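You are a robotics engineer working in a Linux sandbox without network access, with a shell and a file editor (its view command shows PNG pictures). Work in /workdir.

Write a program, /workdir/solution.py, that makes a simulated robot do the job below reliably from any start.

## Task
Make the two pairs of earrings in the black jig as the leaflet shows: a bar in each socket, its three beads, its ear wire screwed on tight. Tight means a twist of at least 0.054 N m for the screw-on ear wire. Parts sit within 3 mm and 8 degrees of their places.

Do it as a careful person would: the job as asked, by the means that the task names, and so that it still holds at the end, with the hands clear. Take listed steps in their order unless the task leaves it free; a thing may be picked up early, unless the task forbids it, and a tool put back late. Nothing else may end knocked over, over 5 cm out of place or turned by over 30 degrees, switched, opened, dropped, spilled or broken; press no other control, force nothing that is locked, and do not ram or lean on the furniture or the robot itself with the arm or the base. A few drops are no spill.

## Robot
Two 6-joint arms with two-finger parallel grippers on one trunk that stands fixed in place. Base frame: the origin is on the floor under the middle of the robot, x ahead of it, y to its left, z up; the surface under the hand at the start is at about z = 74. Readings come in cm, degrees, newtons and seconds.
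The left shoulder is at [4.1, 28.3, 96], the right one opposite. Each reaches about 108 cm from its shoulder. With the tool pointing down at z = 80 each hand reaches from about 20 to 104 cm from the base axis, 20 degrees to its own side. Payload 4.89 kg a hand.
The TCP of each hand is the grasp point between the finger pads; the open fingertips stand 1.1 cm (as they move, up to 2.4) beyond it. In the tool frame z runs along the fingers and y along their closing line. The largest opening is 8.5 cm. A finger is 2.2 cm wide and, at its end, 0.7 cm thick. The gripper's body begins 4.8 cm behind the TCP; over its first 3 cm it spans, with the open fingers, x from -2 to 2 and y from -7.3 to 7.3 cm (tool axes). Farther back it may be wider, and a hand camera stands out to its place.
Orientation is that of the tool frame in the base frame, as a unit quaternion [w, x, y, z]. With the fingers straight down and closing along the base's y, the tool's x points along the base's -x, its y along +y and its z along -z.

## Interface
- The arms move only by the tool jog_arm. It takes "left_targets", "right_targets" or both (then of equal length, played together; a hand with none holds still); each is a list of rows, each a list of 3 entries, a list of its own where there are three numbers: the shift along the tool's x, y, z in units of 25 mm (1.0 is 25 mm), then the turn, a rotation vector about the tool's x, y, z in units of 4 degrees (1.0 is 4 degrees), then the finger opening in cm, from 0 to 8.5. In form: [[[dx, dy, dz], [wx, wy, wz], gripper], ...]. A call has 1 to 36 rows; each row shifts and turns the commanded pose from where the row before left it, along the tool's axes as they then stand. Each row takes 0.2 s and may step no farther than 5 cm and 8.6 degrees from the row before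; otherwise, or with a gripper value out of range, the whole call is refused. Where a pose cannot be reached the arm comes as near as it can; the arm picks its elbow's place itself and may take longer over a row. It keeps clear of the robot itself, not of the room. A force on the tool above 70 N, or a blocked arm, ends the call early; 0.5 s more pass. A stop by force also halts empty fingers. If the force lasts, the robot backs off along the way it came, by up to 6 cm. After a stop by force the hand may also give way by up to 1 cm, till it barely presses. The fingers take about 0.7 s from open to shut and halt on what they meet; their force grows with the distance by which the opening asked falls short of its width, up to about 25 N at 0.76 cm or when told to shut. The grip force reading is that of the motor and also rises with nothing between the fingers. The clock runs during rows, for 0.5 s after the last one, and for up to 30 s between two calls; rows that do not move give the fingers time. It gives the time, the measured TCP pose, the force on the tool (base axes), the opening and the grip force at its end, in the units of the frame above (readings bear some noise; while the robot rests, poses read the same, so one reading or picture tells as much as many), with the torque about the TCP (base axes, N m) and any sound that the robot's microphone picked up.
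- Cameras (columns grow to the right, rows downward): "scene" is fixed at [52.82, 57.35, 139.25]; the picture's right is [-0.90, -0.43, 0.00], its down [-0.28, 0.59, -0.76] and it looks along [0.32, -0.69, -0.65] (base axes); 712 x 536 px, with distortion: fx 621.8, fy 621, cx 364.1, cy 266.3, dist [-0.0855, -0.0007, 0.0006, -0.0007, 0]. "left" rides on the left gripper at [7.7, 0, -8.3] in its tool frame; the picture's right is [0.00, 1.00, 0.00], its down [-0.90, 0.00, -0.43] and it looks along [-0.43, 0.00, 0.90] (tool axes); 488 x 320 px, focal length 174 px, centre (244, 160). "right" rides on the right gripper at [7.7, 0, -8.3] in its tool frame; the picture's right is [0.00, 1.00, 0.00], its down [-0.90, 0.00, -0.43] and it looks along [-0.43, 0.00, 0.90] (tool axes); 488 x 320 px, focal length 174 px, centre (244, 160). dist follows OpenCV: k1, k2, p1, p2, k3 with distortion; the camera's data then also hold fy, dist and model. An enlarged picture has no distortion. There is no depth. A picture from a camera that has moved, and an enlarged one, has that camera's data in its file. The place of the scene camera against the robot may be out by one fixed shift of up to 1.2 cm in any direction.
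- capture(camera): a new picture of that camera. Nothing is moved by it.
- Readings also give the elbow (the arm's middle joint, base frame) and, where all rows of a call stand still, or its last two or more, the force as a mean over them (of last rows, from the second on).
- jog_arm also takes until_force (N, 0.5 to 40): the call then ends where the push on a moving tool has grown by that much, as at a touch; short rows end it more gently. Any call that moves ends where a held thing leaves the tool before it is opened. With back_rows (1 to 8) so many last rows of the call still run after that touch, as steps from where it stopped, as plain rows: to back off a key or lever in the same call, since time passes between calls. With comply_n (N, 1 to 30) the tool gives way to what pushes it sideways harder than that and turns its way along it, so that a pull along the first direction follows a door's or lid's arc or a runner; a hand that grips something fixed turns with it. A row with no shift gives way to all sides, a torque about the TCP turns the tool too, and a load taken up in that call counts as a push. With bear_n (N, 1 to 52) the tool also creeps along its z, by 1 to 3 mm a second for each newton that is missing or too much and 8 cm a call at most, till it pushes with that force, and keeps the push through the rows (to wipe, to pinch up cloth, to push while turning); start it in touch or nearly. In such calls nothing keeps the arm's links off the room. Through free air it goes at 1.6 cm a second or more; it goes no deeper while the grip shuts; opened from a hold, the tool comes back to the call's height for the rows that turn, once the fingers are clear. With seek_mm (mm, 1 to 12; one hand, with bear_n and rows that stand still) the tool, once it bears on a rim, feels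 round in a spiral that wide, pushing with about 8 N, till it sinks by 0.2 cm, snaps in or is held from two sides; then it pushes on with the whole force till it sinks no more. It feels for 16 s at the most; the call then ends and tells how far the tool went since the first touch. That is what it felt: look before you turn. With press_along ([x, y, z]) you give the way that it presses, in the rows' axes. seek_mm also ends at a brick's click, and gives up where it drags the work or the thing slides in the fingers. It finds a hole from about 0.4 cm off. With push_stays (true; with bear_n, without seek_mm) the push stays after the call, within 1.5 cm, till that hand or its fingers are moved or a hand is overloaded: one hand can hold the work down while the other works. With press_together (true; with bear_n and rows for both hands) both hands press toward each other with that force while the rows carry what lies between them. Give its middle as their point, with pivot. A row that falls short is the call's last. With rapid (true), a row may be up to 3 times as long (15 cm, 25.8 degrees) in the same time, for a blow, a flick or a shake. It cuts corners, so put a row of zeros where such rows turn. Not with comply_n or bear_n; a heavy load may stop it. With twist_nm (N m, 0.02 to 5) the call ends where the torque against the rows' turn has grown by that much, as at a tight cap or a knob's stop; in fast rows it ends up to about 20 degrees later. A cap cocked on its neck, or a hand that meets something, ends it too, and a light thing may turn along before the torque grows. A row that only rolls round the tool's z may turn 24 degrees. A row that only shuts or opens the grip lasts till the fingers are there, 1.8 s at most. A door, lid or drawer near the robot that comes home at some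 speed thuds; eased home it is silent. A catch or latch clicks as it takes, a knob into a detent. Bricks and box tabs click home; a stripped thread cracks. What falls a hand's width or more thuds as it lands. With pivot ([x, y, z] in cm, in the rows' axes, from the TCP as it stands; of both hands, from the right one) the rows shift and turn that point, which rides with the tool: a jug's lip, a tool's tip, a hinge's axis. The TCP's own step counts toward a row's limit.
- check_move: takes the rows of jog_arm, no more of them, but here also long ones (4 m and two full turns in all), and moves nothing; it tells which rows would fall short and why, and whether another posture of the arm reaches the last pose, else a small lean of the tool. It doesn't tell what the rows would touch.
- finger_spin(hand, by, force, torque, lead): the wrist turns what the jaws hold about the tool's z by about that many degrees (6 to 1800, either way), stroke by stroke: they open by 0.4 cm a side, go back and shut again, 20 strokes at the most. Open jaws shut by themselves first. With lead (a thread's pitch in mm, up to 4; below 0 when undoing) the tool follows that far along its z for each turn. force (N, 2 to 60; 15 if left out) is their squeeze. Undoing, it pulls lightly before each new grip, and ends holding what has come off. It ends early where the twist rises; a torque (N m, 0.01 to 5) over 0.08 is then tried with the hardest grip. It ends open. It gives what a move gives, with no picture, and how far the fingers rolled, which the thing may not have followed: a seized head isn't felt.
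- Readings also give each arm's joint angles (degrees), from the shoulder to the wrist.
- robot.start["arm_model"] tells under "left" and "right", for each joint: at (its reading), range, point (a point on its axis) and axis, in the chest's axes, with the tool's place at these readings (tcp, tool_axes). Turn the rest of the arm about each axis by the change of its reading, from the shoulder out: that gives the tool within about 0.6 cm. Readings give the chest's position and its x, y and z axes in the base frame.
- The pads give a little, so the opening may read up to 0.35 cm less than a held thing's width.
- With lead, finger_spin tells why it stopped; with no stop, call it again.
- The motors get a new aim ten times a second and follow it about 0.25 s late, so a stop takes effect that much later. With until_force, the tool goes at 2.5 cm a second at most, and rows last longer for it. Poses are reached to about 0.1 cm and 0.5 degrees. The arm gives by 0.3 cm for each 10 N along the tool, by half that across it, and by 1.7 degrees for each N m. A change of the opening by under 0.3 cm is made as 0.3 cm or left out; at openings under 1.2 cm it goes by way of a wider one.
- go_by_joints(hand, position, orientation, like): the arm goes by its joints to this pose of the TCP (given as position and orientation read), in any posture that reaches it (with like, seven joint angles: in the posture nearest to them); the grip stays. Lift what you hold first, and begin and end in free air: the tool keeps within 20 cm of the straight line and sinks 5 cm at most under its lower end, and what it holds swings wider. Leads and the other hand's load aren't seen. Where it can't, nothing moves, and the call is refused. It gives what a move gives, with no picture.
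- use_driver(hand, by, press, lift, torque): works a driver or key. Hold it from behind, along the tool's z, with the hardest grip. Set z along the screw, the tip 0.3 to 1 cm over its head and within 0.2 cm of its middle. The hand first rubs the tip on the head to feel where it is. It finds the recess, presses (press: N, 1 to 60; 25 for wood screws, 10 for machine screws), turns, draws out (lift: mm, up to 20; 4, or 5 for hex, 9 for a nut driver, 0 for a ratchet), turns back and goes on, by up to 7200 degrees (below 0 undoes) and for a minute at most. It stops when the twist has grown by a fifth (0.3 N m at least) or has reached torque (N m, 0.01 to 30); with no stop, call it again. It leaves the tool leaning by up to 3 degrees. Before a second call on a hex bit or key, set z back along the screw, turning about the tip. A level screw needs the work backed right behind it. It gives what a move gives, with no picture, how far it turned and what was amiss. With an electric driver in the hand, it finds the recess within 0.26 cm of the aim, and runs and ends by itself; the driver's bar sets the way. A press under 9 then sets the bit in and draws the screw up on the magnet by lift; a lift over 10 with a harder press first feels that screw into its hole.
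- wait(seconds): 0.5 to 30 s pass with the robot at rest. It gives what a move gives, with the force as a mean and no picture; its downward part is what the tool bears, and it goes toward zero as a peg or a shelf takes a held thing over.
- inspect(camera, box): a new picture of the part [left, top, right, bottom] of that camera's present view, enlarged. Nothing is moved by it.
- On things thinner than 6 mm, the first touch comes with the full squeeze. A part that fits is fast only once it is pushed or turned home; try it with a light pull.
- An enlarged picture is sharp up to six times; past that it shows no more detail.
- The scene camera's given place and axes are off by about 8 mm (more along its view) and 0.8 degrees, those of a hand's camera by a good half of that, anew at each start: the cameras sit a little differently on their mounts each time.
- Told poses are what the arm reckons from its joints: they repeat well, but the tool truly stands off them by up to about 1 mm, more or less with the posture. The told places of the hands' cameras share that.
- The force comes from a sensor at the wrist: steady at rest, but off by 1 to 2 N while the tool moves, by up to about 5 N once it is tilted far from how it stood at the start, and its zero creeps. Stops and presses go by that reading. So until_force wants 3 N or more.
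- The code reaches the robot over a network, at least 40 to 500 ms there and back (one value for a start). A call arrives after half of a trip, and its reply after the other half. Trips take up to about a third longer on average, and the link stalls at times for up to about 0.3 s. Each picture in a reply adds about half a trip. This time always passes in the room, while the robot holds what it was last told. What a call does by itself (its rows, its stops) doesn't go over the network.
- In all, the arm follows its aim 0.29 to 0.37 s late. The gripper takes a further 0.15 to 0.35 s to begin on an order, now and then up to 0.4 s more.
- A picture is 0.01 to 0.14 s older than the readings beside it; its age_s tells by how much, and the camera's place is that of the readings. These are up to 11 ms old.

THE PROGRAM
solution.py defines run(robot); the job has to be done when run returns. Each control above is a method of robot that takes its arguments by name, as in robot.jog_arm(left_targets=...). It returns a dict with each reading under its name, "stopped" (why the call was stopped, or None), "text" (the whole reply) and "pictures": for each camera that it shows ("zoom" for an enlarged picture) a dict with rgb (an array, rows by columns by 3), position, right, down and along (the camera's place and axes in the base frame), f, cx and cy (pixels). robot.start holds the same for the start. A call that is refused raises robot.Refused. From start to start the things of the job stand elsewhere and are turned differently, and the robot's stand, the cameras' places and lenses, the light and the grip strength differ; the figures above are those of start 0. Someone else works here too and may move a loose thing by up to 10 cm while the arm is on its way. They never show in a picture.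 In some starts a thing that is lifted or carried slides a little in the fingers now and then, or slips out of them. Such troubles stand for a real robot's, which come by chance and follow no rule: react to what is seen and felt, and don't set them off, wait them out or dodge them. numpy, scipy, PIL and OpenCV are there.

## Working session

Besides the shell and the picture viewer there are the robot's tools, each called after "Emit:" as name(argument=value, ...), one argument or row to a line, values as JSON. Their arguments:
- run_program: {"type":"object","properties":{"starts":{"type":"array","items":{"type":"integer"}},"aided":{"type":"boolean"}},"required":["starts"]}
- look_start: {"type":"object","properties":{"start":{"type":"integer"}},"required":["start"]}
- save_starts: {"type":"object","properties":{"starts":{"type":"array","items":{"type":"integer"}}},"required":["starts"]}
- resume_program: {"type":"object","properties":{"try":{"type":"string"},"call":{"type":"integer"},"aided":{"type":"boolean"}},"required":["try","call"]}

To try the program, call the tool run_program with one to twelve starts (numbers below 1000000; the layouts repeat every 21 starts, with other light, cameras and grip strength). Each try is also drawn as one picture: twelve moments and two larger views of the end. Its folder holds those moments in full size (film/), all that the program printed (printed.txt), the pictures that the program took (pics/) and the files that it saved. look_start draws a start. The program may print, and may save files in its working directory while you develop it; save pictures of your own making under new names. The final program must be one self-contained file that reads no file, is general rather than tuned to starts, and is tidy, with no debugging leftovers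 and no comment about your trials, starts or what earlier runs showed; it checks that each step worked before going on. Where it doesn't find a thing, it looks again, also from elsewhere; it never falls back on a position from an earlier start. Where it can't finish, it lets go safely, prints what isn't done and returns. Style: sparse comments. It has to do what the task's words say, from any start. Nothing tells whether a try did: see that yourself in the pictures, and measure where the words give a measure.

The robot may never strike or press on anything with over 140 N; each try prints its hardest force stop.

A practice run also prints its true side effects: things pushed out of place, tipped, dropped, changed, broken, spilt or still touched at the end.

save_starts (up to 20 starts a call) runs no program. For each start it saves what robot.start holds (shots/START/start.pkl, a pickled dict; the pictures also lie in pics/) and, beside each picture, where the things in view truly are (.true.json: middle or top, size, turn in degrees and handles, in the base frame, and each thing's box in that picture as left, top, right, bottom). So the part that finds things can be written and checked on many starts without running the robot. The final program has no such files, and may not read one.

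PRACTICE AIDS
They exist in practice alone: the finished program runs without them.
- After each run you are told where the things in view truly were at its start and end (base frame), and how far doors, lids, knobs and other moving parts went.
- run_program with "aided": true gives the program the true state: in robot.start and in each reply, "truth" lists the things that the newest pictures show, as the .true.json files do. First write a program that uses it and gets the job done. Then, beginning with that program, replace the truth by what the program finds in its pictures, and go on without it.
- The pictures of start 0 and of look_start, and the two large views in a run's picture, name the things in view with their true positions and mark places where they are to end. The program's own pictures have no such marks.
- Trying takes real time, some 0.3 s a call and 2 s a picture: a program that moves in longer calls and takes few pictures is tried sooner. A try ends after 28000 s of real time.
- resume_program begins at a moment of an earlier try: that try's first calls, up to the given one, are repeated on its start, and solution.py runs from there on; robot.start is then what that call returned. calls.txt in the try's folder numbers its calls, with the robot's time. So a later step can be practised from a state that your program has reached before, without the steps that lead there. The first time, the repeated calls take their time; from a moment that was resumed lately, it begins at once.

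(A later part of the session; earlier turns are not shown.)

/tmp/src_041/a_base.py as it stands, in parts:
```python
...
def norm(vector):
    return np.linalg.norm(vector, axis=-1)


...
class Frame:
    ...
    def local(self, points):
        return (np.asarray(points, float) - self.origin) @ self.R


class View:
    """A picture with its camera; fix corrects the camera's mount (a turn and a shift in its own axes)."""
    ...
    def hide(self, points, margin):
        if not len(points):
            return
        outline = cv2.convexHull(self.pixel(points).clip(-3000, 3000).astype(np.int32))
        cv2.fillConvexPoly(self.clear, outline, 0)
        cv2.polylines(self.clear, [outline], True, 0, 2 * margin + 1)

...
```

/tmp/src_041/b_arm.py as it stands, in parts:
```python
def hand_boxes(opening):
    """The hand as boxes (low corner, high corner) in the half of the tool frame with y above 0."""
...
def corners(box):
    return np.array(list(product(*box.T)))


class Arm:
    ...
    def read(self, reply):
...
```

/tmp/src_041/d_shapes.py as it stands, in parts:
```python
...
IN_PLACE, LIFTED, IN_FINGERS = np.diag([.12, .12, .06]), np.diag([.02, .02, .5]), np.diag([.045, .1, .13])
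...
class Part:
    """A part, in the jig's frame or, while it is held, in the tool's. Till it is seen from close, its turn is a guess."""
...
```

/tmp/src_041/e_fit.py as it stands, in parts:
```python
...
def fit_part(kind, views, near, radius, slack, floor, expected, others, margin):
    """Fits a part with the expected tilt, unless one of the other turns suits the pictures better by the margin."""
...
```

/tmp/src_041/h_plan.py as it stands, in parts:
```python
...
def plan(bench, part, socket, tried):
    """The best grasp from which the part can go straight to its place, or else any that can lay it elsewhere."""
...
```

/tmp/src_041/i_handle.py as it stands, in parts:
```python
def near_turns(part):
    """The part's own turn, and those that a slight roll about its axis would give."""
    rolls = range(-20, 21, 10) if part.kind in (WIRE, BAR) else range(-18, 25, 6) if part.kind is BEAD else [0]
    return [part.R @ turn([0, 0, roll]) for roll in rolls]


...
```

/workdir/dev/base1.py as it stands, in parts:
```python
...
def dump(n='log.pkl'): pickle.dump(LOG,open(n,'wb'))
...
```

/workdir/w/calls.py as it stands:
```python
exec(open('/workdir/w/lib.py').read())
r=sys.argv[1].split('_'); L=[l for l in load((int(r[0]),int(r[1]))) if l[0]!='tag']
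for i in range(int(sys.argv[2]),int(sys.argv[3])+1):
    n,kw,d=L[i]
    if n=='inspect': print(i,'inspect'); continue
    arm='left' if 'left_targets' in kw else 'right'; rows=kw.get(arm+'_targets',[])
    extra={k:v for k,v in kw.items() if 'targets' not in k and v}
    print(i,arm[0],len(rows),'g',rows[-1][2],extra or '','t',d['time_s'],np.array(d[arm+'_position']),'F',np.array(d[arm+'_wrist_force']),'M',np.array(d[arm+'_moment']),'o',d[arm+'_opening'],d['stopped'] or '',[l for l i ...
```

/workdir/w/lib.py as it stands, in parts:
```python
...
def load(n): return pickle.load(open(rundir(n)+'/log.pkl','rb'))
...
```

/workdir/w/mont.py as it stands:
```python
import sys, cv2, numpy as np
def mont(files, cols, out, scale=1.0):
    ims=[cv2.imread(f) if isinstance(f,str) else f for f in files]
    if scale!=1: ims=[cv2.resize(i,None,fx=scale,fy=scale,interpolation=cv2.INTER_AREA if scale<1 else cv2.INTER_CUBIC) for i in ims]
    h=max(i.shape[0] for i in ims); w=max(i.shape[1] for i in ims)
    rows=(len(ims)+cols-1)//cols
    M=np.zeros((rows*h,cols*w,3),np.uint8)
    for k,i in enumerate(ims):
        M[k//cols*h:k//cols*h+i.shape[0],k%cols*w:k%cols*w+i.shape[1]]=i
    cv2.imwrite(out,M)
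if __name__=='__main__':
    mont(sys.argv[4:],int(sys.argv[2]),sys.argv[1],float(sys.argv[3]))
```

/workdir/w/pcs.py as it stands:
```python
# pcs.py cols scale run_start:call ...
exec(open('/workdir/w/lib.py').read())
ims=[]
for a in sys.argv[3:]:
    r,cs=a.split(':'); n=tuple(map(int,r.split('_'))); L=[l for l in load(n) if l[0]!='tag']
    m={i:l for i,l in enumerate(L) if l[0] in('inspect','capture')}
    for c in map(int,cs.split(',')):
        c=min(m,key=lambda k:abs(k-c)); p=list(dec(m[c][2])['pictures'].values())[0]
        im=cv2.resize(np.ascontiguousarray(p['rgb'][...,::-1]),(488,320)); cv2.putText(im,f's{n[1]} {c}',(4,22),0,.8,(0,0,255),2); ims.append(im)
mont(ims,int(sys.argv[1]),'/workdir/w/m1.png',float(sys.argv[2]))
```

View /workdir/w/m1.png

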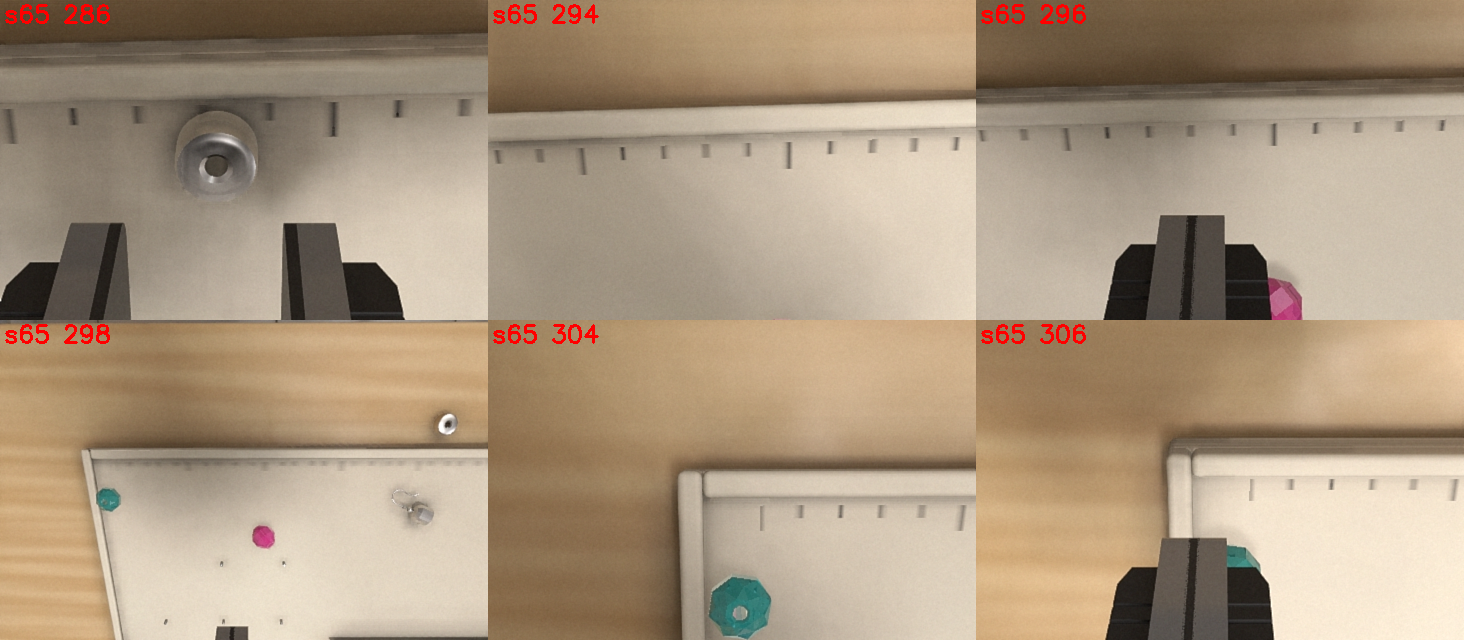

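```bash
cd /workdir; cat > w/t_edge.py <<'E'
import glob,re,collections,numpy as np
rows=[]
for f in sorted(glob.glob('runs/03[5-9]_*/notes.txt')+glob.glob('runs/04*/notes.txt')):
    L=open(f).read().splitlines()
    for i,l in enumerate(L):
        m=re.match(r'(\d+) plan (\w+) (\d) (\w+) \[(.*?)\] lies (\d+) tilt (-?\d+) \[(.*?)\] (\S+) (\S+) (.*) t ',l)
        if not m: continue
        c=np.array(m[8].split(),float); op=None; held=None; tr=''
        for l2 in L[i+1:i+8]:
            if ' plan ' in l2: break
            g=re.match(r'\d+ grip \w+ \w+ (\S+) \[(.*?)\]',l2)
            if g: op=float(g[1]); d=g[2]
            h=re.match(r'\d+ held (\S+) \[(.*?)\]',l2)
            if h and held is None: held=np.array(h[2].split(),float)
            if 'TROUBLE' in l2 and not tr: tr='left' if 'left the tool' in l2 else l2[-60:]
        kind='bead' if m[2] in('pink','purple','teal') else m[2]
        if op is not None: rows.append((kind,int(m[6]),int(m[7]),c[0],op,held,tr,f[5:-10],int(m[1]),m[11]!='None'))
for kind in ('bead','rondelle','wire'):
    for e in (0,.5,.8):
      for stand in (1,0):
        r=[x for x in rows if x[0]==kind and abs(abs(x[3])-e)<.1 and (x[1]<16)==stand and x[9]]
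        if not r: continue
        ops=np.array([x[4] for x in r]); hs=np.array([x[5][0]*np.sign(x[3] or 1) for x in r if x[5] is not None] or [0])
        print(kind,e,'stand' if stand else 'lying',len(r),'open',np.percentile(ops,[0,5,50,100]).round(2),'dx',np.percentile(hs,[0,50,100]).round(2),'left',sum(x[6]=='left' for x in r))
for x in rows:
    if abs(x[3])>.65 and x[0]!='bar' and x[9]: print(x)
E
python3 w/t_edge.py | cut -c1-200 | head -90
```

```text
bead 0 stand 234 open [1.43 1.47 1.48 1.52] dx [-0.11  0.    0.18] left 1
bead 0 lying 25 open [1.47 1.47 1.48 1.51] dx [-0.01  0.02  0.04] left 1
bead 0.5 stand 46 open [0.   1.47 1.48 1.52] dx [-0.02  0.    0.07] left 0
bead 0.5 lying 6 open [1.48 1.48 1.48 1.49] dx [-0.03 -0.02 -0.01] left 0
bead 0.8 stand 68 open [1.47 1.47 1.48 1.52] dx [-0.03  0.    0.05] left 1
bead 0.8 lying 11 open [1.47 1.48 1.48 1.53] dx [-0.02 -0.02  0.04] left 0
rondelle 0 stand 126 open [1.15 1.15 1.23 1.36] dx [-0.08 -0.    0.03] left 1
rondelle 0.5 stand 31 open [1.16 1.16 1.2  1.33] dx [-0.03 -0.01  0.05] left 1
rondelle 0.8 stand 39 open [1.08 1.15 1.2  1.32] dx [-0.09  0.    0.08] left 1
rondelle 0.8 lying 2 open [1.15 1.15 1.15 1.15] dx [-0.02 -0.02 -0.02] left 0
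wire 0 stand 25 open [1.18 1.19 1.2  1.24] dx [-0.02  0.    0.13] left 0
wire 0.5 lying 2 open [1.15 1.16 1.3  1.44] dx [0. 0. 0.] left 0
wire 0.8 lying 175 open [1.12 1.15 1.16 1.45] dx [-0.07 -0.    0.04] left 2
('bead', 0, -6, np.float64(-0.8), 1.48, array([ 0.03, -0.03,  0.22]), '', '038_start0', 186, True)
('rondelle', 0, 0, np.float64(0.8), 1.2, array([-0.09,  0.02, -0.54]), '', '038_start0', 277, True)
('rondelle', 0, 0, np.float64(0.8), 1.2, array([0.  , 0.02, 0.02]), '', '038_start0', 315, True)
('wire', 89, -36, np.float64(-0.8), 1.16, array([-0.  ,  0.01, -0.  ]), '', '038_start0', 446, True)
('wire', 88, -36, np.float64(-0.8), 1.2, array([0.01, 0.06, 0.06]), '', '038_start0', 520, True)
('wire', 90, -36, np.float64(-0.8), 1.16, array([0.02, 0.05, 0.13]), '', '038_start0', 688, True)
('bead', 0, 0, np.float64(-0.8), 1.48, array([0.  , 0.  , 0.02]), '', '038_start12', 195, True)
('bead', 0, 45, np.float64(0.8), 1.48, array([0.01, 0.03, 0.06]), '', '038_start12', 254, True)
('wire', 91, -45, np.float64(-0.8), 1.16, array([0.  , 0.03, 0.  ]), '', '038_start12', 408, True)
('wire', 92, -45, np.float64(-0.8), 1.2, array([0.  , 0.1 , 0.01]), '', '038_start12', 509, True)
('wire', 87, -36, np.float64(-0.8), 1.16, array([0.01, 0.08, 0.1 ]), '', '038_start12', 608, True)
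('wire', 88, -36, np.float64(-0.8), 1.16, array([0.  , 0.06, 0.03]), '', '038_start12', 703, True)
('wire', 88, -36, np.float64(-0.8), 1.15, array([-0.02,  0.16, -0.11]), '', '038_start13', 542, True)
('wire', 87, -36, np.float64(-0.8), 1.2, array([-0.01, -0.09, -0.07]), '', '038_start13', 686, True)
('wire', 90, -36, np.float64(-0.8), 1.15, array([ 0.  , -0.1 ,  0.01]), '', '038_start13', 771, True)
('rondelle', 0, 0, np.float64(0.8), 1.15, array([ 0.01, -0.1 ,  0.05]), '', '038_start15', 270, True)
('rondelle', 0, 0, np.float64(0.8), 1.15, array([ 0.  , -0.03,  0.  ]), '', '038_start15', 308, True)
('wire', 87, -36, np.float64(-0.8), 1.15, array([ 0.  , -0.11,  0.03]), '', '038_start15', 439, True)
('wire', 88, -36, np.float64(-0.8), 1.15, array([ 0.03, -0.1 ,  0.18]), '', '038_start15', 521, True)
('wire', 88, -36, np.float64(-0.8), 1.15, array([-0.02, -0.09, -0.13]), '', '038_start15', 545, True)
('wire', 86, -36, np.float64(-0.8), 1.15, array([-0.  ,  0.06, -0.02]), '', '038_start15', 712, True)
('rondelle', 0, 0, np.float64(0.8), 1.16, array([ 0.  , -0.02,  0.02]), '', '038_start16', 404, True)
('wire', 90, -36, np.float64(-0.8), 1.16, array([-0.02, -0.14, -0.14]), '', '038_start16', 504, True)
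('wire', 86, -36, np.float64(-0.8), 1.16, array([-0.02, -0.15, -0.13]), '', '038_start16', 580, True)
('wire', 90, -36, np.float64(-0.8), 1.16, array([-0.  , -0.07, -0.01]), '', '038_start16', 602, True)
('wire', 90, -36, np.float64(-0.8), 1.16, array([0.06, 0.08, 0.35]), '', '038_start16', 680, True)
('wire', 87, -36, np.float64(-0.8), 1.16, array([ 0.  , -0.08,  0.03]), '', '038_start16', 701, True)
('wire', 88, -36, np.float64(-0.8), 1.16, array([-0.04, -0.16, -0.31]), '', '038_start16', 797, True)
('wire', 87, -36, np.float64(-0.8), 1.16, array([-0.  , -0.01, -0.03]), '', '038_start16', 819, True)
('bead', 0, 0, np.float64(0.8), 1.49, array([ 0.04, -0.01,  0.22]), '', '038_start20', 174, True)
('bead', 90, -45, np.float64(-0.8), 1.49, array([ 0.02, -0.02,  0.11]), '', '038_start20', 248, True)
('rondelle', 0, 0, np.float64(-0.8), 1.19, array([0.01, 0.08, 0.09]), '', '038_start20', 300, True)
('bead', 55, 0, np.float64(0.8), 1.49, array([0.04, 0.08, 0.23]), '', '038_start20', 352, True)
('wire', 89, -36, np.float64(-0.8), 1.16, array([-0.  ,  0.13, -0.02]), '', '038_start20', 467, True)
('wire', 88, -36, np.float64(-0.8), 1.16, array([0.02, 0.14, 0.12]), '', '038_start20', 555, True)
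('wire', 88, -36, np.float64(-0.8), 1.16, array([ 0.01, -0.01,  0.04]), '', '038_start20', 636, True)
('wire', 88, -36, np.float64(-0.8), 1.16, array([ 0.02, -0.03,  0.12]), '', '038_start20', 717, True)
('bead', 0, 0, np.float64(0.8), 1.52, array([-0.01,  0.11, -0.05]), '', '038_start22', 172, True)
('bead', 0, 0, np.float64(0.8), 1.47, array([0.01, 0.12, 0.08]), '', '038_start22', 337, True)
('bead', 0, 0, np.float64(-0.8), 1.47, array([0.01, 0.1 , 0.09]), '', '038_start22', 356, True)
('wire', 89, -52, np.float64(-0.8), 1.2, array([0.01, 0.14, 0.08]), '', '038_start22', 407, True)
('wire', 88, -36, np.float64(-0.8), 1.15, array([-0.01,  0.12, -0.06]), '', '038_start22', 484, True)
('wire', 89, -36, np.float64(-0.8), 1.15, array([ 0.  , -0.11,  0.02]), '', '038_start22', 563, True)
('wire', 90, -36, np.float64(-0.8), 1.15, array([ 0.01, -0.11,  0.09]), '', '038_start22', 639, True)
('rondelle', 0, 0, np.float64(0.8), 1.22, array([-0.  ,  0.06, -0.02]), '', '038_start23', 301, True)
('bead', 0, 0, np.float64(0.8), 1.48, None, 'left', '038_start23', 519, True)
('wire', 90, -45, np.float64(-0.8), 1.22, array([-0.02, -0.1 , -0.16]), '', '038_start23', 605, True)
('wire', 87, -36, np.float64(-0.8), 1.18, None, 'left', '038_start23', 684, True)
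('wire', 88, -36, np.float64(-0.8), 1.18, array([ 0.02, -0.09,  0.14]), '', '038_start23', 693, True)
('wire', 88, -45, np.float64(-0.8), 1.18, array([0.03, 0.06, 0.16]), '', '038_start23', 799, True)
('wire', 88, -36, np.float64(-0.8), 1.18, array([ 0.03, -0.1 ,  0.19]), '', '038_start23', 897, True)
('wire', 89, -36, np.float64(-0.8), 1.22, array([0.01, 0.05, 0.07]), '', '038_start23', 919, True)
('rondelle', 0, 0, np.float64(-0.8), 1.2, array([0.  , 0.03, 0.01]), '', '038_start26', 329, True)
('wire', 89, -36, np.float64(-0.8), 1.15, array([-0.02, -0.13, -0.14]), '', '038_start26', 428, True)
('wire', 87, -36, np.float64(-0.8), 1.15, array([0.01, 0.1 , 0.07]), '', '038_start26', 531, True)
('wire', 89, -36, np.float64(-0.8), 1.15, array([0.  , 0.08, 0.02]), '', '038_start26', 613, True)
('wire', 90, -36, np.float64(-0.8), 1.15, array([0.  , 0.08, 0.01]), '', '038_start26', 696, True)
('bead', 0, 0, np.float64(-0.8), 1.48, array([0.01, 0.04, 0.05]), '', '038_start3', 237, True)
('bead', 0, 0, np.float64(0.8), 1.48, array([0.02, 0.05, 0.13]), '', '038_start3', 323, True)
('bead', 0, 0, np.float64(-0.8), 1.48, array([0.  , 0.12, 0.02]), '', '038_start3', 342, True)
('wire', 91, -36, np.float64(-0.8), 1.19, array([-0.  ,  0.12, -0.02]), '', '038_start3', 401, True)
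('wire', 88, -36, np.float64(-0.8), 1.15, array([ 0.  ,  0.09, -0.  ]), '', '038_start3', 508, True)
('wire', 87, -36, np.float64(-0.8), 1.19, array([-0.01,  0.08, -0.04]), '', '038_start3', 714, True)
('bead', 0, 0, np.float64(0.8), 1.48, array([0.01, 0.02, 0.07]), '', '038_start31', 211, True)
('rondelle', 0, 12, np.float64(0.8), 1.23, array([0.01, 0.08, 0.08]), '', '038_start31', 245, True)
('rondelle', 0, 0, np.float64(0.8), 1.15, array([-0.03, -0.06, -0.17]), '', '038_start31', 261, True)
('rondelle', 0, 0, np.float64(0.8), 1.32, array([-0.  , -0.05, -0.02]), '', '038_start31', 297, True)
('wire', 86, -36, np.float64(-0.8), 1.15, array([-0.01,  0.16, -0.12]), '', '038_start31', 390, True)
('wire', 90, -36, np.float64(-0.8), 1.2, array([0.01, 0.11, 0.05]), '', '038_start31', 466, True)
('wire', 89, -36, np.float64(-0.8), 1.15, array([ 0.01, -0.08,  0.06]), '', '038_start31', 563, True)
('bead', 0, 0, np.float64(0.8), 1.48, array([0.03, 0.06, 0.19]), '', '039_start46', 208, True)
('bead', 0, 0, np.float64(-0.8), 1.48, array([0.01, 0.07, 0.06]), '', '039_start46', 404, True)
('bead', 0, 0, np.float64(-0.8), 1.48, array([ 0.01, -0.09,  0.1 ]), '', '039_start46', 460, True)
('wire', 89, -45, np.float64(-0.8), 1.16, array([-0.02,  0.09, -0.12]), '', '039_start46', 477, True)
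('wire', 87, -36, np.float64(-0.8), 1.16, array([-0.  ,  0.11, -0.03]), '', '039_start46', 553, True)
('wire', 87, -36, np.float64(-0.8), 1.16, array([-0.01, -0.11, -0.05]), '', '039_start46', 627, True)
('wire', 91, -36, np.float64(-0.8), 1.16, array([-0.01,  0.02, -0.1 ]), '', '039_start46', 722, True)
```

```bash
cd /workdir; awk '$1>=490 && $1<=660' runs/041_start68/notes.txt | grep -v "  ex\| spot" | cut -c1-170 | head -90
```

```text
490   twist 0.07 1.2 23 None
491   twist 0.06 1.2 18 None
492   twist 0.08 1.2 12 None
493   twist 0.07 1.2 7 None
495   stroke 13 False 0.09 -0.01 1.2 [-0.3 -0.1 -0.5]
495   twist 0.09 1.2 -63 stopped in row 12
496   twist 0.19 1.25 -68 None
496 tight 13 157 0.19 1.25 t 968.2
502   re wire 0.76 [ 0.    0.05 -0.01] 0
502 plan wire 1 left [-18.52  16.3   -1.88] lies 88 tilt 0 [-0.66  1.02  1.93] 4.277163735248011 2.4 None t 975.7
505   re wire 0.91 [ 0. -0.  0.] 0
508 grip wire left 3.07 [-0.   -0.07  0.04]
509 LAY DOWN wire 1
510 TROUBLE wire 1 <run_path>.Trouble: the hand was stopped on its way stopped in row 13 (left hand): the held thing left the tool; the commanded pose is now the measured
518 plan wire 1 right [-10.94   5.31  -1.29] lies 0 tilt 0 [0.   0.   2.06] 2.5 1.0 (15, 0) t 1008.0
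520   re wire 0.74 [0.02 0.06 0.01] 0
524 grip wire right 1.2 [ 0.   -0.02  0.  ]
527   re wire 0.71 [-0.15  0.07 -0.69] 0
527 held 0.71 [0.13 0.11 0.69] [-0.01  0.04]
528   re pink 0.73 [0.05 0.02 0.01] 0
528 LAY DOWN wire 1
539 plan wire 1 right [-11.91  -0.04  -1.23] lies 0 tilt 0 [0.   0.   2.06] 2.5 0.9 (15, 0) t 1045.5
541   re wire 0.73 [-0.01  0.01 -0.  ] 0
545 grip wire right 1.2 [-0.06  0.04  0.  ]
548   re wire 0.69 [-0.13  0.04 -0.67] 9
548 held 0.69 [0.12 0.07 0.67] [-8.71 -1.82]
549   re pink 0.73 [0.05 0.03 0.01] 0
549 LAY DOWN wire 1
560 plan wire 1 right [-11.89  -0.1   -1.25] lies 0 tilt 0 [0.   0.   2.06] 2.5 0.9 (15, 0) t 1082.4
562   re wire 0.71 [-0.01  0.07  0.  ] 0
565 grip wire right 1.2 [-0.01 -0.02 -0.  ]
568   re wire 0.7 [-0.14  0.07 -0.64] 0
568 held 0.7 [0.12 0.1  0.64] [-0.02  0.02]
569   re pink 0.74 [0.04 0.01 0.01] 0
569 LAY DOWN wire 1
580 plan wire 1 right [-11.97  -0.04  -1.23] lies 0 tilt 0 [0.   0.   2.06] 2.5 0.8 (15, 0) t 1118.1
582   re wire 0.78 [ 0.01 -0.    0.  ] 0
585 grip wire right 1.2 [-0.05  0.04 -0.  ]
588   re wire 0.73 [-0.14  0.04 -0.68] 3
588 held 0.73 [0.12 0.08 0.68] [-3.29  1.14]
589   re pink 0.73 [0.06 0.02 0.01] 0
589 LAY DOWN wire 1
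600 plan wire 1 right [-11.89   0.08  -1.24] lies 0 tilt 0 [0.   0.   2.06] 2.5 0.9 (15, 0) t 1154.2
602   re wire 0.76 [-0.02 -0.   -0.  ] 0
605 grip wire right 1.2 [-0.   -0.    0.02]
608   re wire 0.69 [-0.15  0.08 -0.68] 0
608 held 0.69 [0.12 0.11 0.68] [-0.    0.03]
609   re pink 0.73 [0.06 0.02 0.01] 0
609 LAY DOWN wire 1
620 plan wire 1 right [-11.84  -0.13  -1.24] lies 0 tilt 0 [0.   0.   2.06] 2.5 0.9 (15, 0) t 1190.9
622   re wire 0.76 [-0.01  0.01 -0.  ] 0
625 grip wire right 1.2 [-0.   -0.04 -0.04]
628   re wire 0.64 [-0.14  0.05 -0.69] 0
628 held 0.64 [0.12 0.09 0.7 ] [-0.01  0.01]
629   re pink 0.72 [0.05 0.02 0.01] 0
629 LAY DOWN wire 1
640 plan wire 1 right [-11.83   0.05  -1.23] lies 0 tilt 0 [0.   0.   2.06] 2.5 0.8 (15, 0) t 1227.1
642   re wire 0.73 [0.02 0.   0.  ] 0
645 grip wire right 1.2 [-0.1   0.06 -0.04]
648   re wire 0.74 [0.01 0.04 0.14] 0
648 held 0.74 [-0.02  0.04 -0.13] [ 0.   -0.11]
649   re pink 0.73 [0.07 0.02 0.01] 0
652   push True 0.09 [ 0.1 -0.  -0.5]
652   push True 0.09 [ 0.1 -0.  -0.5]
652 push wire True 0.09 [0.06 0.03] [ 0.1 -0.  -0.5]
657   re wire 0.76 [0.03 0.02 0.  ] 0
660   re pink 0.72 [-0.    0.04 -0.02] 0
```

```bash
cd /workdir; cat w/t_show.py; python3 w/pcs.py 3 1 41_68:520,527,548,608,642,648
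```

```text
# t_show.py 38_27:270,258 ... : re-run examine and overlay the result
exec(open('/workdir/w/lib.py').read())
ims=[]
for a in sys.argv[1:]:
    r,cs=a.split(':'); n=tuple(map(int,r.split('_'))); cs=list(map(int,cs.split(',')))
    for e in exams(n):
        if e['call'] in cs:
            notes=[]
            def note(*a,**k): notes.append(f'{a[1][:4]} {a[2]:.2f}/{a[4]}')
            p,vs=re_examine(n,e); print(r,e['call'],e['near'],p and (p.name,p.centre),' '.join(notes))
            ims+=[overlay(v,p and (p.name,p.centre,p.R),f'{r} {v.call}') for v in vs[:2] if v]
while len(ims)%4: ims.append(ims[0]*0)
cv2.imwrite('/workdir/w/m1.png',np.vstack([np.hstack(ims[i:i+4]) for i in range(0,len(ims),4)]))
```

View /workdir/w/m1.png

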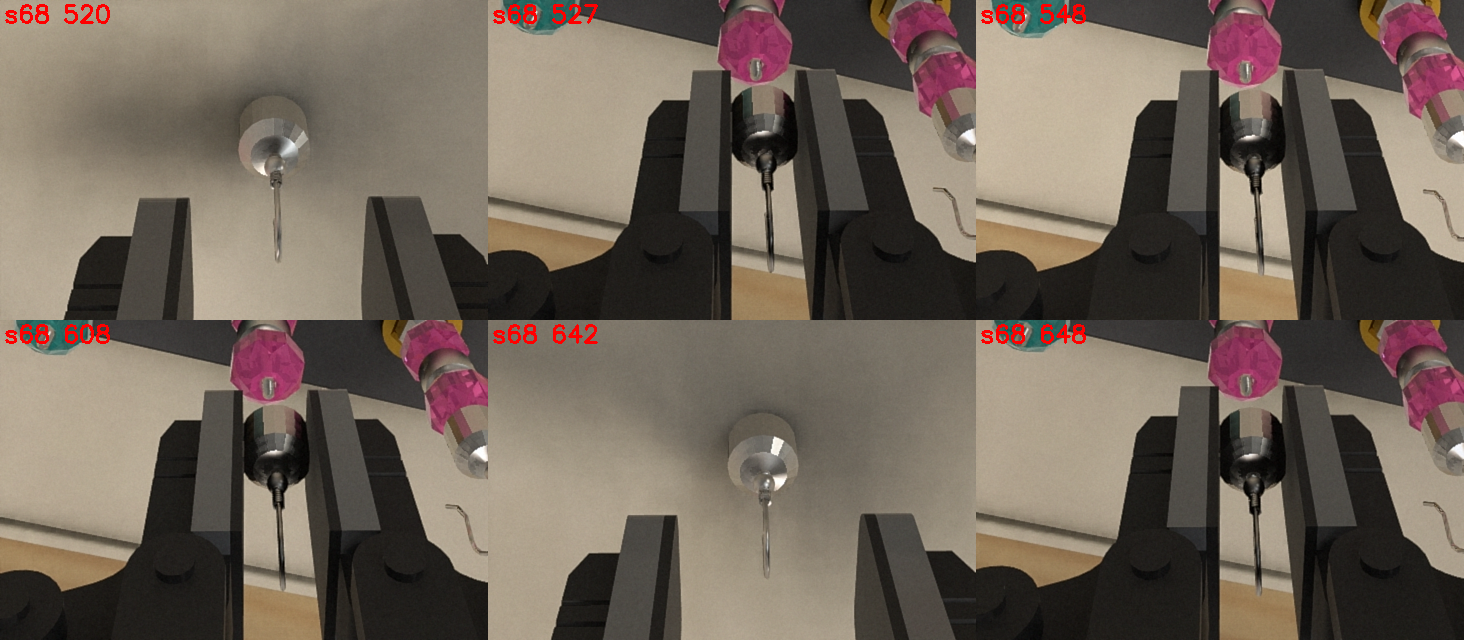

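```bash
cd /workdir; cat w/lib.py; ls w/*.pkl
```

```text
import pickle,sys,time,glob,json,os
sys.path.insert(0,'/workdir/w')
from mont import mont
for _f in sorted(glob.glob('/workdir/src/*.py')): exec(compile(open(_f).read(),_f,'exec'))
SILVER=('bar','rondelle','wire')
def note(*a,**k): pass
np.set_printoptions(precision=2,suppress=True,linewidth=200)
def rundir(n): return glob.glob(f'/workdir/runs/{n:03d}_*' if isinstance(n,int) else f'/workdir/runs/{n[0]:03d}_start{n[1]}')[0]
def dec(reply):
    d=dict(reply); d['pictures']={k:dict(p,rgb=cv2.imdecode(p['rgb'],1)) for k,p in reply['pictures'].items()}; return d
def load(n): return pickle.load(open(rundir(n)+'/log.pkl','rb'))
def tagged(n):
    "(tag args, tag kw, View, last pose reply) for each picture"
    cal={};tag=None;last=None;out=[]
    for name,kw,r in load(n):
        if name=='tag':
            tag=(r,kw)
            if 'origin' in kw: cal[r[1]]=(Frame(kw['origin'],kw['yaw']),kw['fix'])
        elif name in('inspect',):
            if kw['camera'] in cal:
                v=View(dec(r)['pictures']['zoom'],*cal[kw['camera']]); v.frame=cal[kw['camera']][0]; v.truth=r.get('truth'); v.cam=kw['camera']; v.reply=last
                out.append((tag[0],tag[1],v))
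        else: last=r
    return out
def bgr(v): return np.ascontiguousarray(v.rgb[...,::-1])
def groups(runs):
    "close looks grouped per spot"
    out=[]
    for n in runs:
        key=None
        for t,k,v in tagged(n):
            if t[0]!='close': continue
            if 'spot' not in k:
                nm=k['thing']['name']; k['spot']=(v.frame.local(k['thing']['centre']),1,'silver' if 'rond' in nm else nm.split()[1])
            kk=tuple(k['spot'][0])
            if kk!=key: out.append(dict(run=n,spot=k['spot'],thing=k['thing'],views=[])); key=kk
            out[-1]['views'].append(v)
    return out
def draw(shape,v,c,R,size=2.4,out=280,text=''):
    u0=v.pixel(c+R@(shape.points.max(0)+shape.points.min(0))/2); k=out/(size*v.scale(c))
    M=np.array([[k,0,out/2-k*u0[0]],[0,k,out/2-k*u0[1]]]); im=cv2.warpAffine(bgr(v),M,(out,out),flags=cv2.INTER_CUBIC)
    for u in shape.seen(v,c,R)[1]: cv2.circle(im,tuple(np.round((M@np.r_[u,1])*16).astype(int).tolist()),14,(0,255,0),-1,cv2.LINE_AA,4)
    cv2.putText(im,text,(2,14),0,.5,(0,0,255),1); return im
class Stub:
    def __init__(s,start): s.start=start
_starts={}
def bench_of(n,st):
    if n not in _starts:
        _starts[n]=pickle.load(open(f'/workdir/shots/{n[1]%21}/start.pkl','rb'))
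        f=rundir(n)+'/start.pkl'
        if not os.path.exists(f): pickle.dump({k:v for k,v in load(n)[0][2].items() if k!='pictures'},open(f,'wb'))
        _starts[n]=pickle.load(open(f,'rb'))
    P=lambda p:p and Part(p[0],np.array(p[1]),np.array(p[2]),p[3]); arms=[]
    for name,(o,yaw,fix,grip,ld) in zip(('left','right'),st['arms']):
        a=Arm(Stub(_starts[n]),name,Frame(o,yaw)); a.fix,a.grip,a.load=np.array(fix),grip,P(ld); arms.append(a)
    b=Bench(arms); b.loose=[P(p) for p in st['loose']]; b.stacks=[[P(p) for p in s] for s in st['stacks']]; b.tight=set(st['tight']); return b
def states(n):
    f=rundir(n)+'/states.pkl'
    if not os.path.exists(f): pickle.dump([l[1]['state'] for l in load(n) if l[0]=='tag' and 'state' in l[1]],open(f,'wb'))
    return pickle.load(open(f,'rb'))
def ex_views(g):
    vs=[]; J=Frame(*g['cal'][:2])
    for i,cam,p,r in g['pics']:
        v=View(dict(p,rgb=cv2.imdecode(p['rgb'],1)),J,g['cal'][2]); w,x,y,z=r[cam+'_orientation']; R=J.R.T@Rotation.from_quat([x,y,z,w]).as_matrix()
        for box,side in product(hand_boxes(r[cam+'_opening'])[:3],(1,-1)): v.hide(corners(box)*[1,side,1]@R.T+J.local(r[cam+'_position']),2)
        vs.append(v)
    return vs
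def exams(n): return pickle.load(open(rundir(n)+'/exams.pkl','rb'))
def mkview(d):
    if not d: return None
    v=View.__new__(View); v.rgb=cv2.imdecode(d['rgb'],1); v.clear=cv2.imdecode(d['clear'],0); v.f,v.centre,v.p,v.R=d['f'],d['centre'],d['p'],d['R']; v.call=d['call']
    v.image=cv2.GaussianBlur(v.rgb.astype(np.float32),(0,0),.9); return v
def re_examine(n,e):
    b=bench_of(n,e); vs=[mkview(d) for d in e['views']]; it=iter(vs); b.look=lambda *a,**k: next(it,None)
    return examine(b,e['near'],e['guess']),vs
def overlay(v,p,text='',size=(488,320)):
    im=bgr(v).copy(); im[v.clear==0]//=2
    if p:
        for u in KINDS[p[0]].shape.seen(v,p[1],p[2])[1]: cv2.circle(im,tuple(np.round(u*16).astype(int).tolist()),14,(0,255,0),-1,cv2.LINE_AA,4)
    im=cv2.resize(im,size); cv2.putText(im,text,(4,22),0,.7,(0,0,255),2); return im
w/cal4.pkl
w/ex32.pkl
w/surv.pkl
```

```bash
cd /workdir; cat > w/mkheld.py <<'E'
exec(open('/workdir/w/lib.py').read())
out=[]
for d in sorted(glob.glob('runs/039_*')+glob.glob('runs/041_*')+glob.glob('runs/038_*')):
    n=(int(d[5:8]),int(d.split('start')[1])); cal={}; last=None; pic=None; re_=None; i=-1
    for name,kw,r in load(n):
        if name=='tag':
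            if 'origin' in kw: cal[r[1]]=(np.array(kw['origin']),kw['yaw'],kw['fix'])
            if 'part' in kw: re_=(kw,r)
            if r[0]=='held':
                cam=pic[0]; out.append(dict(n=n,call=i,cam=cam,pic=pic[1],cal=cal[cam],part=re_[0]['part'],found=re_[0]['found'],score=r[1],d=r[2],pose={k:v for k,v in last.items() if k.startswith(cam)}))
            continue
        i+=1
        if name=='inspect': pic=(kw['camera'],r['pictures']['zoom'])
        elif name=='jog_arm': last=r
pickle.dump(out,open('w/held.pkl','wb')); print(len(out))
E
python3 w/mkheld.py; cat >> w/lib.py <<'E'
def held_view(h):
    J=Frame(*h['cal'][:2]); p=h['pic']; cam=h['cam']; r=h['pose']
    v=View(dict(p,rgb=cv2.imdecode(p['rgb'],1)),J,h['cal'][2]); w,x,y,z=r[cam+'_orientation']; R=J.R.T@Rotation.from_quat([x,y,z,w]).as_matrix()
    for box,side in product(hand_boxes(r[cam+'_opening'])[:3],(1,-1)): v.hide(corners(box)*[1,side,1]@R.T+J.local(r[cam+'_position']),2)
    return v,R
E
cat > w/t_held.py <<'E'
exec(open('/workdir/w/lib.py').read())
H=pickle.load(open('w/held.pkl','rb')); ims=[]
for h in H:
    if norm(h['d'])<.24: continue
    v,R=held_view(h); part=Part(*h['part'])
    res=[fit_part(part.kind,[v],part.centre,rad,R@IN_FINGERS,None,near_turns(part),(),.06) for rad in (.2,.9)]
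    print(h['n'],h['call'],part.name,h['score'],h['d'],'|',*[f'{s:.2f} {(c-part.centre)@R}' for s,c,_ in res])
E
python3 w/t_held.py
```

```text
770
(38, 0) 288 rondelle 0.9 [-0.09  0.02 -0.54] | 0.42 [-0.09  0.07 -0.51] 0.63 [-0.09  0.06 -0.56]
(38, 13) 265 rondelle 0.84 [-0.04  0.12 -0.23] | 0.52 [-0.03  0.13 -0.22] 0.52 [-0.03  0.13 -0.22]
(38, 13) 454 wire 0.71 [0.1  0.1  0.61] | 0.64 [-0.01  0.12 -0.09] 0.56 [0.08 0.15 0.5 ]
(38, 16) 359 rondelle 0.91 [-0.03 -0.11 -0.21] | 0.53 [-0.03 -0.21 -0.21] 0.51 [-0.03 -0.12 -0.2 ]
(38, 16) 689 wire 0.83 [0.06 0.08 0.35] | 0.80 [0.06 0.08 0.36] 0.82 [0.06 0.08 0.35]
(38, 16) 806 wire 0.84 [-0.04 -0.16 -0.31] | 0.73 [-0.04 -0.06 -0.31] 0.73 [-0.04 -0.06 -0.3 ]
(38, 20) 360 pink 0.72 [0.04 0.08 0.23] | 0.71 [0.04 0.06 0.23] 0.71 [0.04 0.07 0.23]
(38, 23) 564 teal 0.32 [ 0.18 -0.6   0.97] | 0.09 [ 0.    0.16 -0.01] 0.22 [-0.07  0.52 -0.52]
(38, 26) 234 purple 0.74 [-0.04  0.05 -0.25] | 0.55 [-0.03  0.04 -0.24] 0.56 [-0.03  0.04 -0.23]
(38, 31) 555 wire 0.72 [ 0.11 -0.08  0.67] | 0.69 [-0.01 -0.04 -0.04] 0.61 [ 0.11 -0.09  0.65]
(39, 46) 431 teal 0.24 [0.07 0.54 0.37] | 0.13 [-0.    0.39 -0.06] 0.24 [0.07 0.54 0.37]
(39, 49) 620 wire 0.78 [0.07 0.06 0.45] | 0.64 [0.06 0.01 0.43] 0.76 [0.07 0.01 0.45]
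(39, 50) 523 wire 0.72 [ 0.13 -0.1   0.68] | 0.71 [-0.01 -0.08 -0.06] 0.65 [ 0.11 -0.1   0.57]
(39, 52) 314 rondelle 0.87 [ 0.08 -0.09  0.42] | 0.87 [ 0.08 -0.09  0.42] 0.87 [ 0.08 -0.09  0.42]
(39, 52) 579 wire 0.65 [ 0.12 -0.1   0.69] | 0.61 [-0.   -0.1  -0.01] 0.56 [ 0.11 -0.09  0.63]
(39, 57) 689 wire 0.85 [ 0.   -0.25  0.02] | 0.75 [ 0.   -0.25  0.02] 0.85 [ 0.   -0.25  0.02]
(39, 61) 715 wire 0.7 [ 0.13 -0.1   0.72] | 0.63 [ 0.   -0.09  0.  ] 0.59 [ 0.12 -0.11  0.68]
(41, 62) 204 pink 0.75 [ 0.05 -0.01  0.27] | 0.75 [ 0.05 -0.01  0.27] 0.75 [ 0.05 -0.01  0.27]
(41, 67) 350 pink 0.24 [-0.11  0.28 -0.8 ] | 0.17 [-0.06  0.17 -0.41] 0.24 [-0.11  0.28 -0.8 ]
(41, 68) 527 wire 0.71 [0.13 0.11 0.69] | 0.69 [-0.    0.08 -0.02] 0.71 [0.13 0.11 0.69]
(41, 68) 548 wire 0.69 [0.12 0.07 0.67] | 0.76 [-0.01  0.07 -0.08] 0.58 [0.12 0.1  0.68]
(41, 68) 568 wire 0.7 [0.12 0.1  0.64] | 0.63 [-0.01  0.07 -0.04] 0.70 [0.12 0.1  0.64]
(41, 68) 588 wire 0.73 [0.12 0.08 0.68] | 0.65 [ 0.    0.07 -0.  ] 0.67 [0.12 0.09 0.67]
(41, 68) 608 wire 0.69 [0.12 0.11 0.68] | 0.68 [-0.    0.08 -0.04] 0.69 [0.12 0.11 0.68]
(41, 68) 628 wire 0.64 [0.12 0.09 0.7 ] | 0.67 [-0.01  0.06 -0.04] 0.64 [0.12 0.09 0.7 ]
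```

```bash
cd /workdir; cat > w/t_gripf.py <<'E'
exec(open('/workdir/w/lib.py').read())
out=[]
for d in sorted(glob.glob('runs/039_*')+glob.glob('runs/041_*')+glob.glob('runs/038_*')+glob.glob('runs/040_*')):
    n=(int(d[5:8]),int(d.split('start')[1])); js=[]; i=-1; plan=None
    for name,kw,r in load(n):
        if name=='tag':
            if r[0]=='plan': plan=r
            if r[0]=='grip':
                a=r[2]; f0,f1=(np.array(j[a+'_wrist_force']) for j in js[-2:]); p0,p1=(np.array(j[a+'_position']) for j in js[-2:])
                out.append((n,i,r[1],r[3],f1-f0,p1-p0,plan[5],plan[6],plan[9]!='None',js[-1][a+'_orientation']))
            continue
        i+=1
        if name=='jog_arm': js.append(r)
pickle.dump(out,open('w/grips.pkl','wb'))
F=np.array([norm(o[4][:2]) for o in out]); print(len(out),np.percentile(F,[50,90,99,100]))
for o in out:
    if norm(o[4][:2])>2: print(*o[:9])
E
python3 w/t_gripf.py | cut -c1-170 | head -60
```

```text
1166 [0.28 0.66 1.86 3.71]
(38, 13) 130 bar 0.21 [-0.1 -2.3 -0.2] [-0.01 -0.05  0.  ] lies 0 tilt 0 [-0.   -0.01  4.78] True
(38, 13) 433 wire 1.84 [-3.6 -0.9  5.5] [-0.1  -0.07  0.24] lies 77 tilt 0 [-0.36 -0.85  2.25] False
(39, 49) 617 wire 1.16 [-0.3 -2.3  0.1] [-0.01 -0.04  0.01] lies 87 tilt -52 [-0.8  -0.    2.18] True
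(39, 49) 788 wire 0.12 [-3.   0.9  3.7] [-0.08  0.04  0.17] lies 70 tilt -36 [1.08 0.47 3.74] False
(39, 50) 497 wire 1.13 [-1.1  1.7 11.2] [0.1  0.05 0.6 ] lies 89 tilt 0 [0.47 1.03 1.87] False
(39, 61) 114 bar 0.2 [-0.6  2.1  0.1] [-0.02  0.05  0.  ] lies 0 tilt 0 [-0.    0.    4.78] True
(41, 63) 552 wire 1.2 [2.5 0.2 0.3] [ 0.05 -0.01  0.02] lies 0 tilt 0 [0.   0.   2.06] True
(41, 65) 290 rondelle 1.08 [3.  1.2 1. ] [0.08 0.   0.16] lies 0 tilt 0 [0.8  0.   2.18] True
```

```bash
cd /workdir; grep -n -A8 "TROUBLE outer" runs/041_start64/notes.txt | cut -c1-200; grep -h -B3 -A3 "TROUBLE" runs/041_start64/notes.txt | grep -v "  ex" | cut -c1-200 | head -30; for s in 62 63 64 66 67 68 69 70 71 72 73; do echo s$s $(grep -c "LAY DOWN" runs/041_start$s/notes.txt) $(grep -c TROUBLE runs/041_start$s/notes.txt) $(grep "push wire" runs/041_start$s/notes.txt | awk '{printf "%s ",$5}'); done
```

```text
226:432 TROUBLE outer ution.py", line 750, in park
227-    self.travel(arm, arm.home)
228-    ~~~~~~~~~~~^^^^^^^^^^^^^^^
229-  File "solution.py", line 745, in travel
230-    return arm.go(*stops, goal, settle=1, brisk=not arm.load)
231-           ~~~~~~^^^^^^^^^^^^^^^^^^^^^^^^^^^^^^^^^^^^^^^^^^^^
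232-  File "solution.py", line 279, in go
233-    raise Trouble('the hand was stopped on its way')
234-<run_path>.Trouble: the hand was stopped on its way
425   re wire 0.79 [ 0.01 -0.05  0.  ] 0
428 grip wire left 3.2 [ 0.06 -0.   -0.  ]
429 LAY DOWN wire 0
430 TROUBLE wire 0 <run_path>.Trouble: the hand was stopped on its way stopped in row 16 (left hand): the held thing left the tool; the commanded pose is now the measured one 0.0
432 TROUBLE outer ution.py", line 750, in park
    self.travel(arm, arm.home)
    ~~~~~~~~~~~^^^^^^^^^^^^^^^
  File "solution.py", line 745, in travel
s62 2 0 0.13 0.08 0.08 0.09
s63 0 0 0.07 0.1 0.14 0.11
s64 2 2 0.06 -0.06 0.3 0.3 0.3 0.24 0.31 0.27 0.35 0.09 0.36 0.12
s66 3 0 0.33 0.34 0.37 0.37 0.35 0.14 0.09 0.08 0.07
s67 2 1 0.29 0.31 0.08 0.08 0.08 0.14
s68 7 2 0.07 0.09 0.07 0.13
s69 2 3 0.08 0.09 0.08 0.15
s70 2 0 0.13 0.28 0.14 0.35 0.12 0.15
s71 3 0 0.08 0.32 0.18 0.27 0.09 0.06
s72 3 0 0.06 0.08 0.09 0.08
s73 0 1 0.36 0.38 0.39 0.4 0.37 0.14 0.1 0.22 0.1
```

```bash
cd /workdir; cat > w/t_nd.py <<'E'
import glob,re,collections,numpy as np
for f in sorted(glob.glob('runs/03[89]_*/notes.txt')+glob.glob('runs/04*/notes.txt')):
    L=open(f).read().splitlines()
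    for i,l in enumerate(L):
        m=re.match(r'(\d+) plan (\w+) (\d) (\w+) \[(.*?)\] lies (\d+) tilt (-?\d+) \[(.*?)\] (\S+) (\S+) (.*) t ',l)
        if not m or m[11]!='None' or m[2]!='wire': continue
        op=None; tr=''
        for l2 in L[i+1:i+8]:
            if ' plan ' in l2: break
            g=re.match(r'\d+ grip \w+ \w+ (\S+) \[(.*?)\]',l2)
            if g: op=float(g[1]); d=g[2]
            if 'TROUBLE' in l2 and not tr: tr='LEFT '+re.search(r'row \d+',l2)[0] if 'left the tool' in l2 else l2[-50:]
        print(f'{float(m[9])-1.3:.1f}',op,f[5:-10].replace('start',''),m[1],'lies',m[6],'t',m[7],tr)
E
python3 w/t_nd.py | sort -k2 -n | awk '{printf "%s | ", $0} NR%2==0{print ""}' | cut -c1-200; python3 w/calls.py 41_64 429 434 | cut -c1-260
```

```text
1.1 0.0 039_57 405 lies 91 t 0 le: the fingers did not close on the wire None 2.4 | 3.1 None 039_50 693 lies 67 t 12 h>.Trouble: the wire is not where it was None 4.49 | 
0.2 0.06 041_66 613 lies 89 t 0  | 0.2 0.07 038_3 588 lies 90 t 0  | 
1.1 0.09 039_57 663 lies 88 t 0  | 0.2 0.11 040_3 792 lies 89 t 0  | 
0.7 0.12 039_49 783 lies 70 t -36 path>.Trouble: the hand has no clear way None 0.08 | 1.1 0.15 040_14 684 lies 90 t 0  | 
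2.0 0.36 038_12 490 lies 88 t 0  | 3.0 1.13 039_50 492 lies 89 t 0 LEFT row 1 | 
1.2 1.15 040_3 849 lies 90 t 0  | 1.2 1.15 040_54 625 lies 89 t 0  | 
2.8 1.15 038_15 621 lies 90 t 0  | 1.0 1.16 038_20 452 lies 91 t 0  | 
1.2 1.16 039_57 637 lies 89 t 0  | 1.2 1.16 040_1 621 lies 88 t 0  | 
1.2 1.19 040_1 640 lies 88 t 0  | 1.2 1.19 040_1 657 lies 88 t 0  | 
1.2 1.19 040_1 676 lies 88 t 0  | 1.2 1.2 038_12 590 lies 90 t 0  | 
2.4 1.2 040_12 687 lies 87 t 0  | 2.8 1.2 039_50 475 lies 90 t 0 LEFT row 15 | 
2.8 1.2 039_51 737 lies 88 t 0 LEFT row 10 | 2.9 1.2 041_70 574 lies 87 t 0  | 
1.0 1.22 041_62 438 lies 88 t 0  | 1.2 1.22 040_54 700 lies 88 t -12  | 
2.8 1.28 039_51 590 lies 87 t 0  | 2.8 1.36 041_72 585 lies 87 t 0  | 
1.4 1.4 040_3 752 lies 86 t 0  | 0.7 1.44 040_3 831 lies 91 t 52  | 
0.6 1.45 039_57 418 lies 83 t 0  | 1.1 1.47 038_15 424 lies 67 t 0  | 
2.8 1.47 041_71 473 lies 90 t 0  | 2.8 1.48 039_57 608 lies 90 t 0  | 
3.0 1.84 038_13 427 lies 77 t 0  | 2.0 2.88 040_54 564 lies 86 t 0  | 
2.1 2.99 041_69 659 lies 93 t 12 LEFT row 6 | 2.9 2.99 038_3 695 lies 90 t 0  | 
2.9 2.99 040_3 887 lies 89 t 0  | 2.5 3.0 041_72 416 lies 88 t 0  | 
2.9 3.0 039_49 436 lies 88 t 0  | 2.9 3.0 039_51 398 lies 90 t 0  | 
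2.9 3.0 040_19 950 lies 93 t 0  | 2.9 3.0 040_7 492 lies 88 t 0  | 
2.9 3.0 041_70 397 lies 88 t 0  | 2.9 3.0 041_72 402 lies 90 t 0  | 
2.9 3.01 041_66 708 lies 89 t 0  | 2.6 3.02 040_3 689 lies 86 t 0  | 
2.9 3.02 040_3 734 lies 88 t 6  | 3.0 3.02 038_3 490 lies 87 t 0  | 
2.5 3.04 039_51 414 lies 89 t 0  | 2.6 3.04 040_14 796 lies 88 t 0  | 
2.6 3.04 041_66 518 lies 90 t 0  | 2.9 3.04 040_12 724 lies 89 t 0  | 
3.0 3.04 038_15 694 lies 89 t 0  | 3.0 3.04 039_57 774 lies 88 t 0  | 
3.0 3.04 040_7 552 lies 87 t 0  | 3.0 3.04 041_67 704 lies 87 t 0  | 
3.0 3.05 038_26 512 lies 88 t 0  | 3.0 3.07 041_68 502 lies 88 t 0 LEFT row 13 | 
3.0 3.08 039_46 700 lies 91 t 0  | 3.0 3.08 039_61 528 lies 92 t 0  | 
2.6 3.09 039_56 638 lies 87 t 0  | 3.0 3.09 041_71 673 lies 88 t 0  | 
3.1 3.17 041_69 674 lies 90 t 0  | 2.3 3.19 038_23 591 lies 88 t 0  | 
2.7 3.2 041_64 422 lies 89 t 0 LEFT row 16 | 2.8 3.2 038_22 393 lies 89 t 0  | 
3.2 3.23 038_16 779 lies 89 t 0  | 3.2 3.23 038_23 878 lies 88 t 0  | 
3.2 3.23 040_16 661 lies 88 t 0  | 2.3 3.24 038_13 648 lies 87 t 0  | 
2.3 3.24 040_18 563 lies 70 t 0  | 3.1 3.24 039_50 706 lies 90 t 0  | 
3.2 3.24 041_71 572 lies 88 t 0  | 2.7 3.25 040_1 568 lies 89 t 0  | 
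429 l 1 g 0.0  t 731.0 [69.   18.25 79.72] F [ 0.3 -0.3 -1. ] M [0.07 0.04 0.  ] o 3.2  
430 l 16 g 0.0  t 735.9 [73.67 -8.54 79.9 ] F [-1.1  1.7  4. ] M [ 0.05  0.14 -0.01] o 0.0 stopped in row 16 (left hand): the held thing left the tool; the commanded pose is now the measured one 
431 l 1 g 0.0  t 736.8 [73.64 -8.52 79.86] F [-0.9  1.5  3.3] M [ 0.04  0.16 -0.02] o 0.0  
432 l 11 g 0.0 {'rapid': True} t 738.2 [68.46  0.51 84.7 ] F [ 0.1  0.3 -1.5] M [-0.01  0.02 -0.02] o 0.0 stopped in row 3 (left hand): the held thing left the tool; the commanded pose is now the measured one 
433 l 9 g 0.0 {'rapid': True} t 740.9 [ 48.02  35.7  103.9 ] F [ 0.7  0.1 -1. ] M [ 0.    0.1  -0.01] o 0.0  
434 l 9 g 2.5 {'rapid': True} t 743.9 [72.68  4.47 80.04] F [-0.1  1.5 -1. ] M [-0.25  0.    0.06] o 2.48  
```

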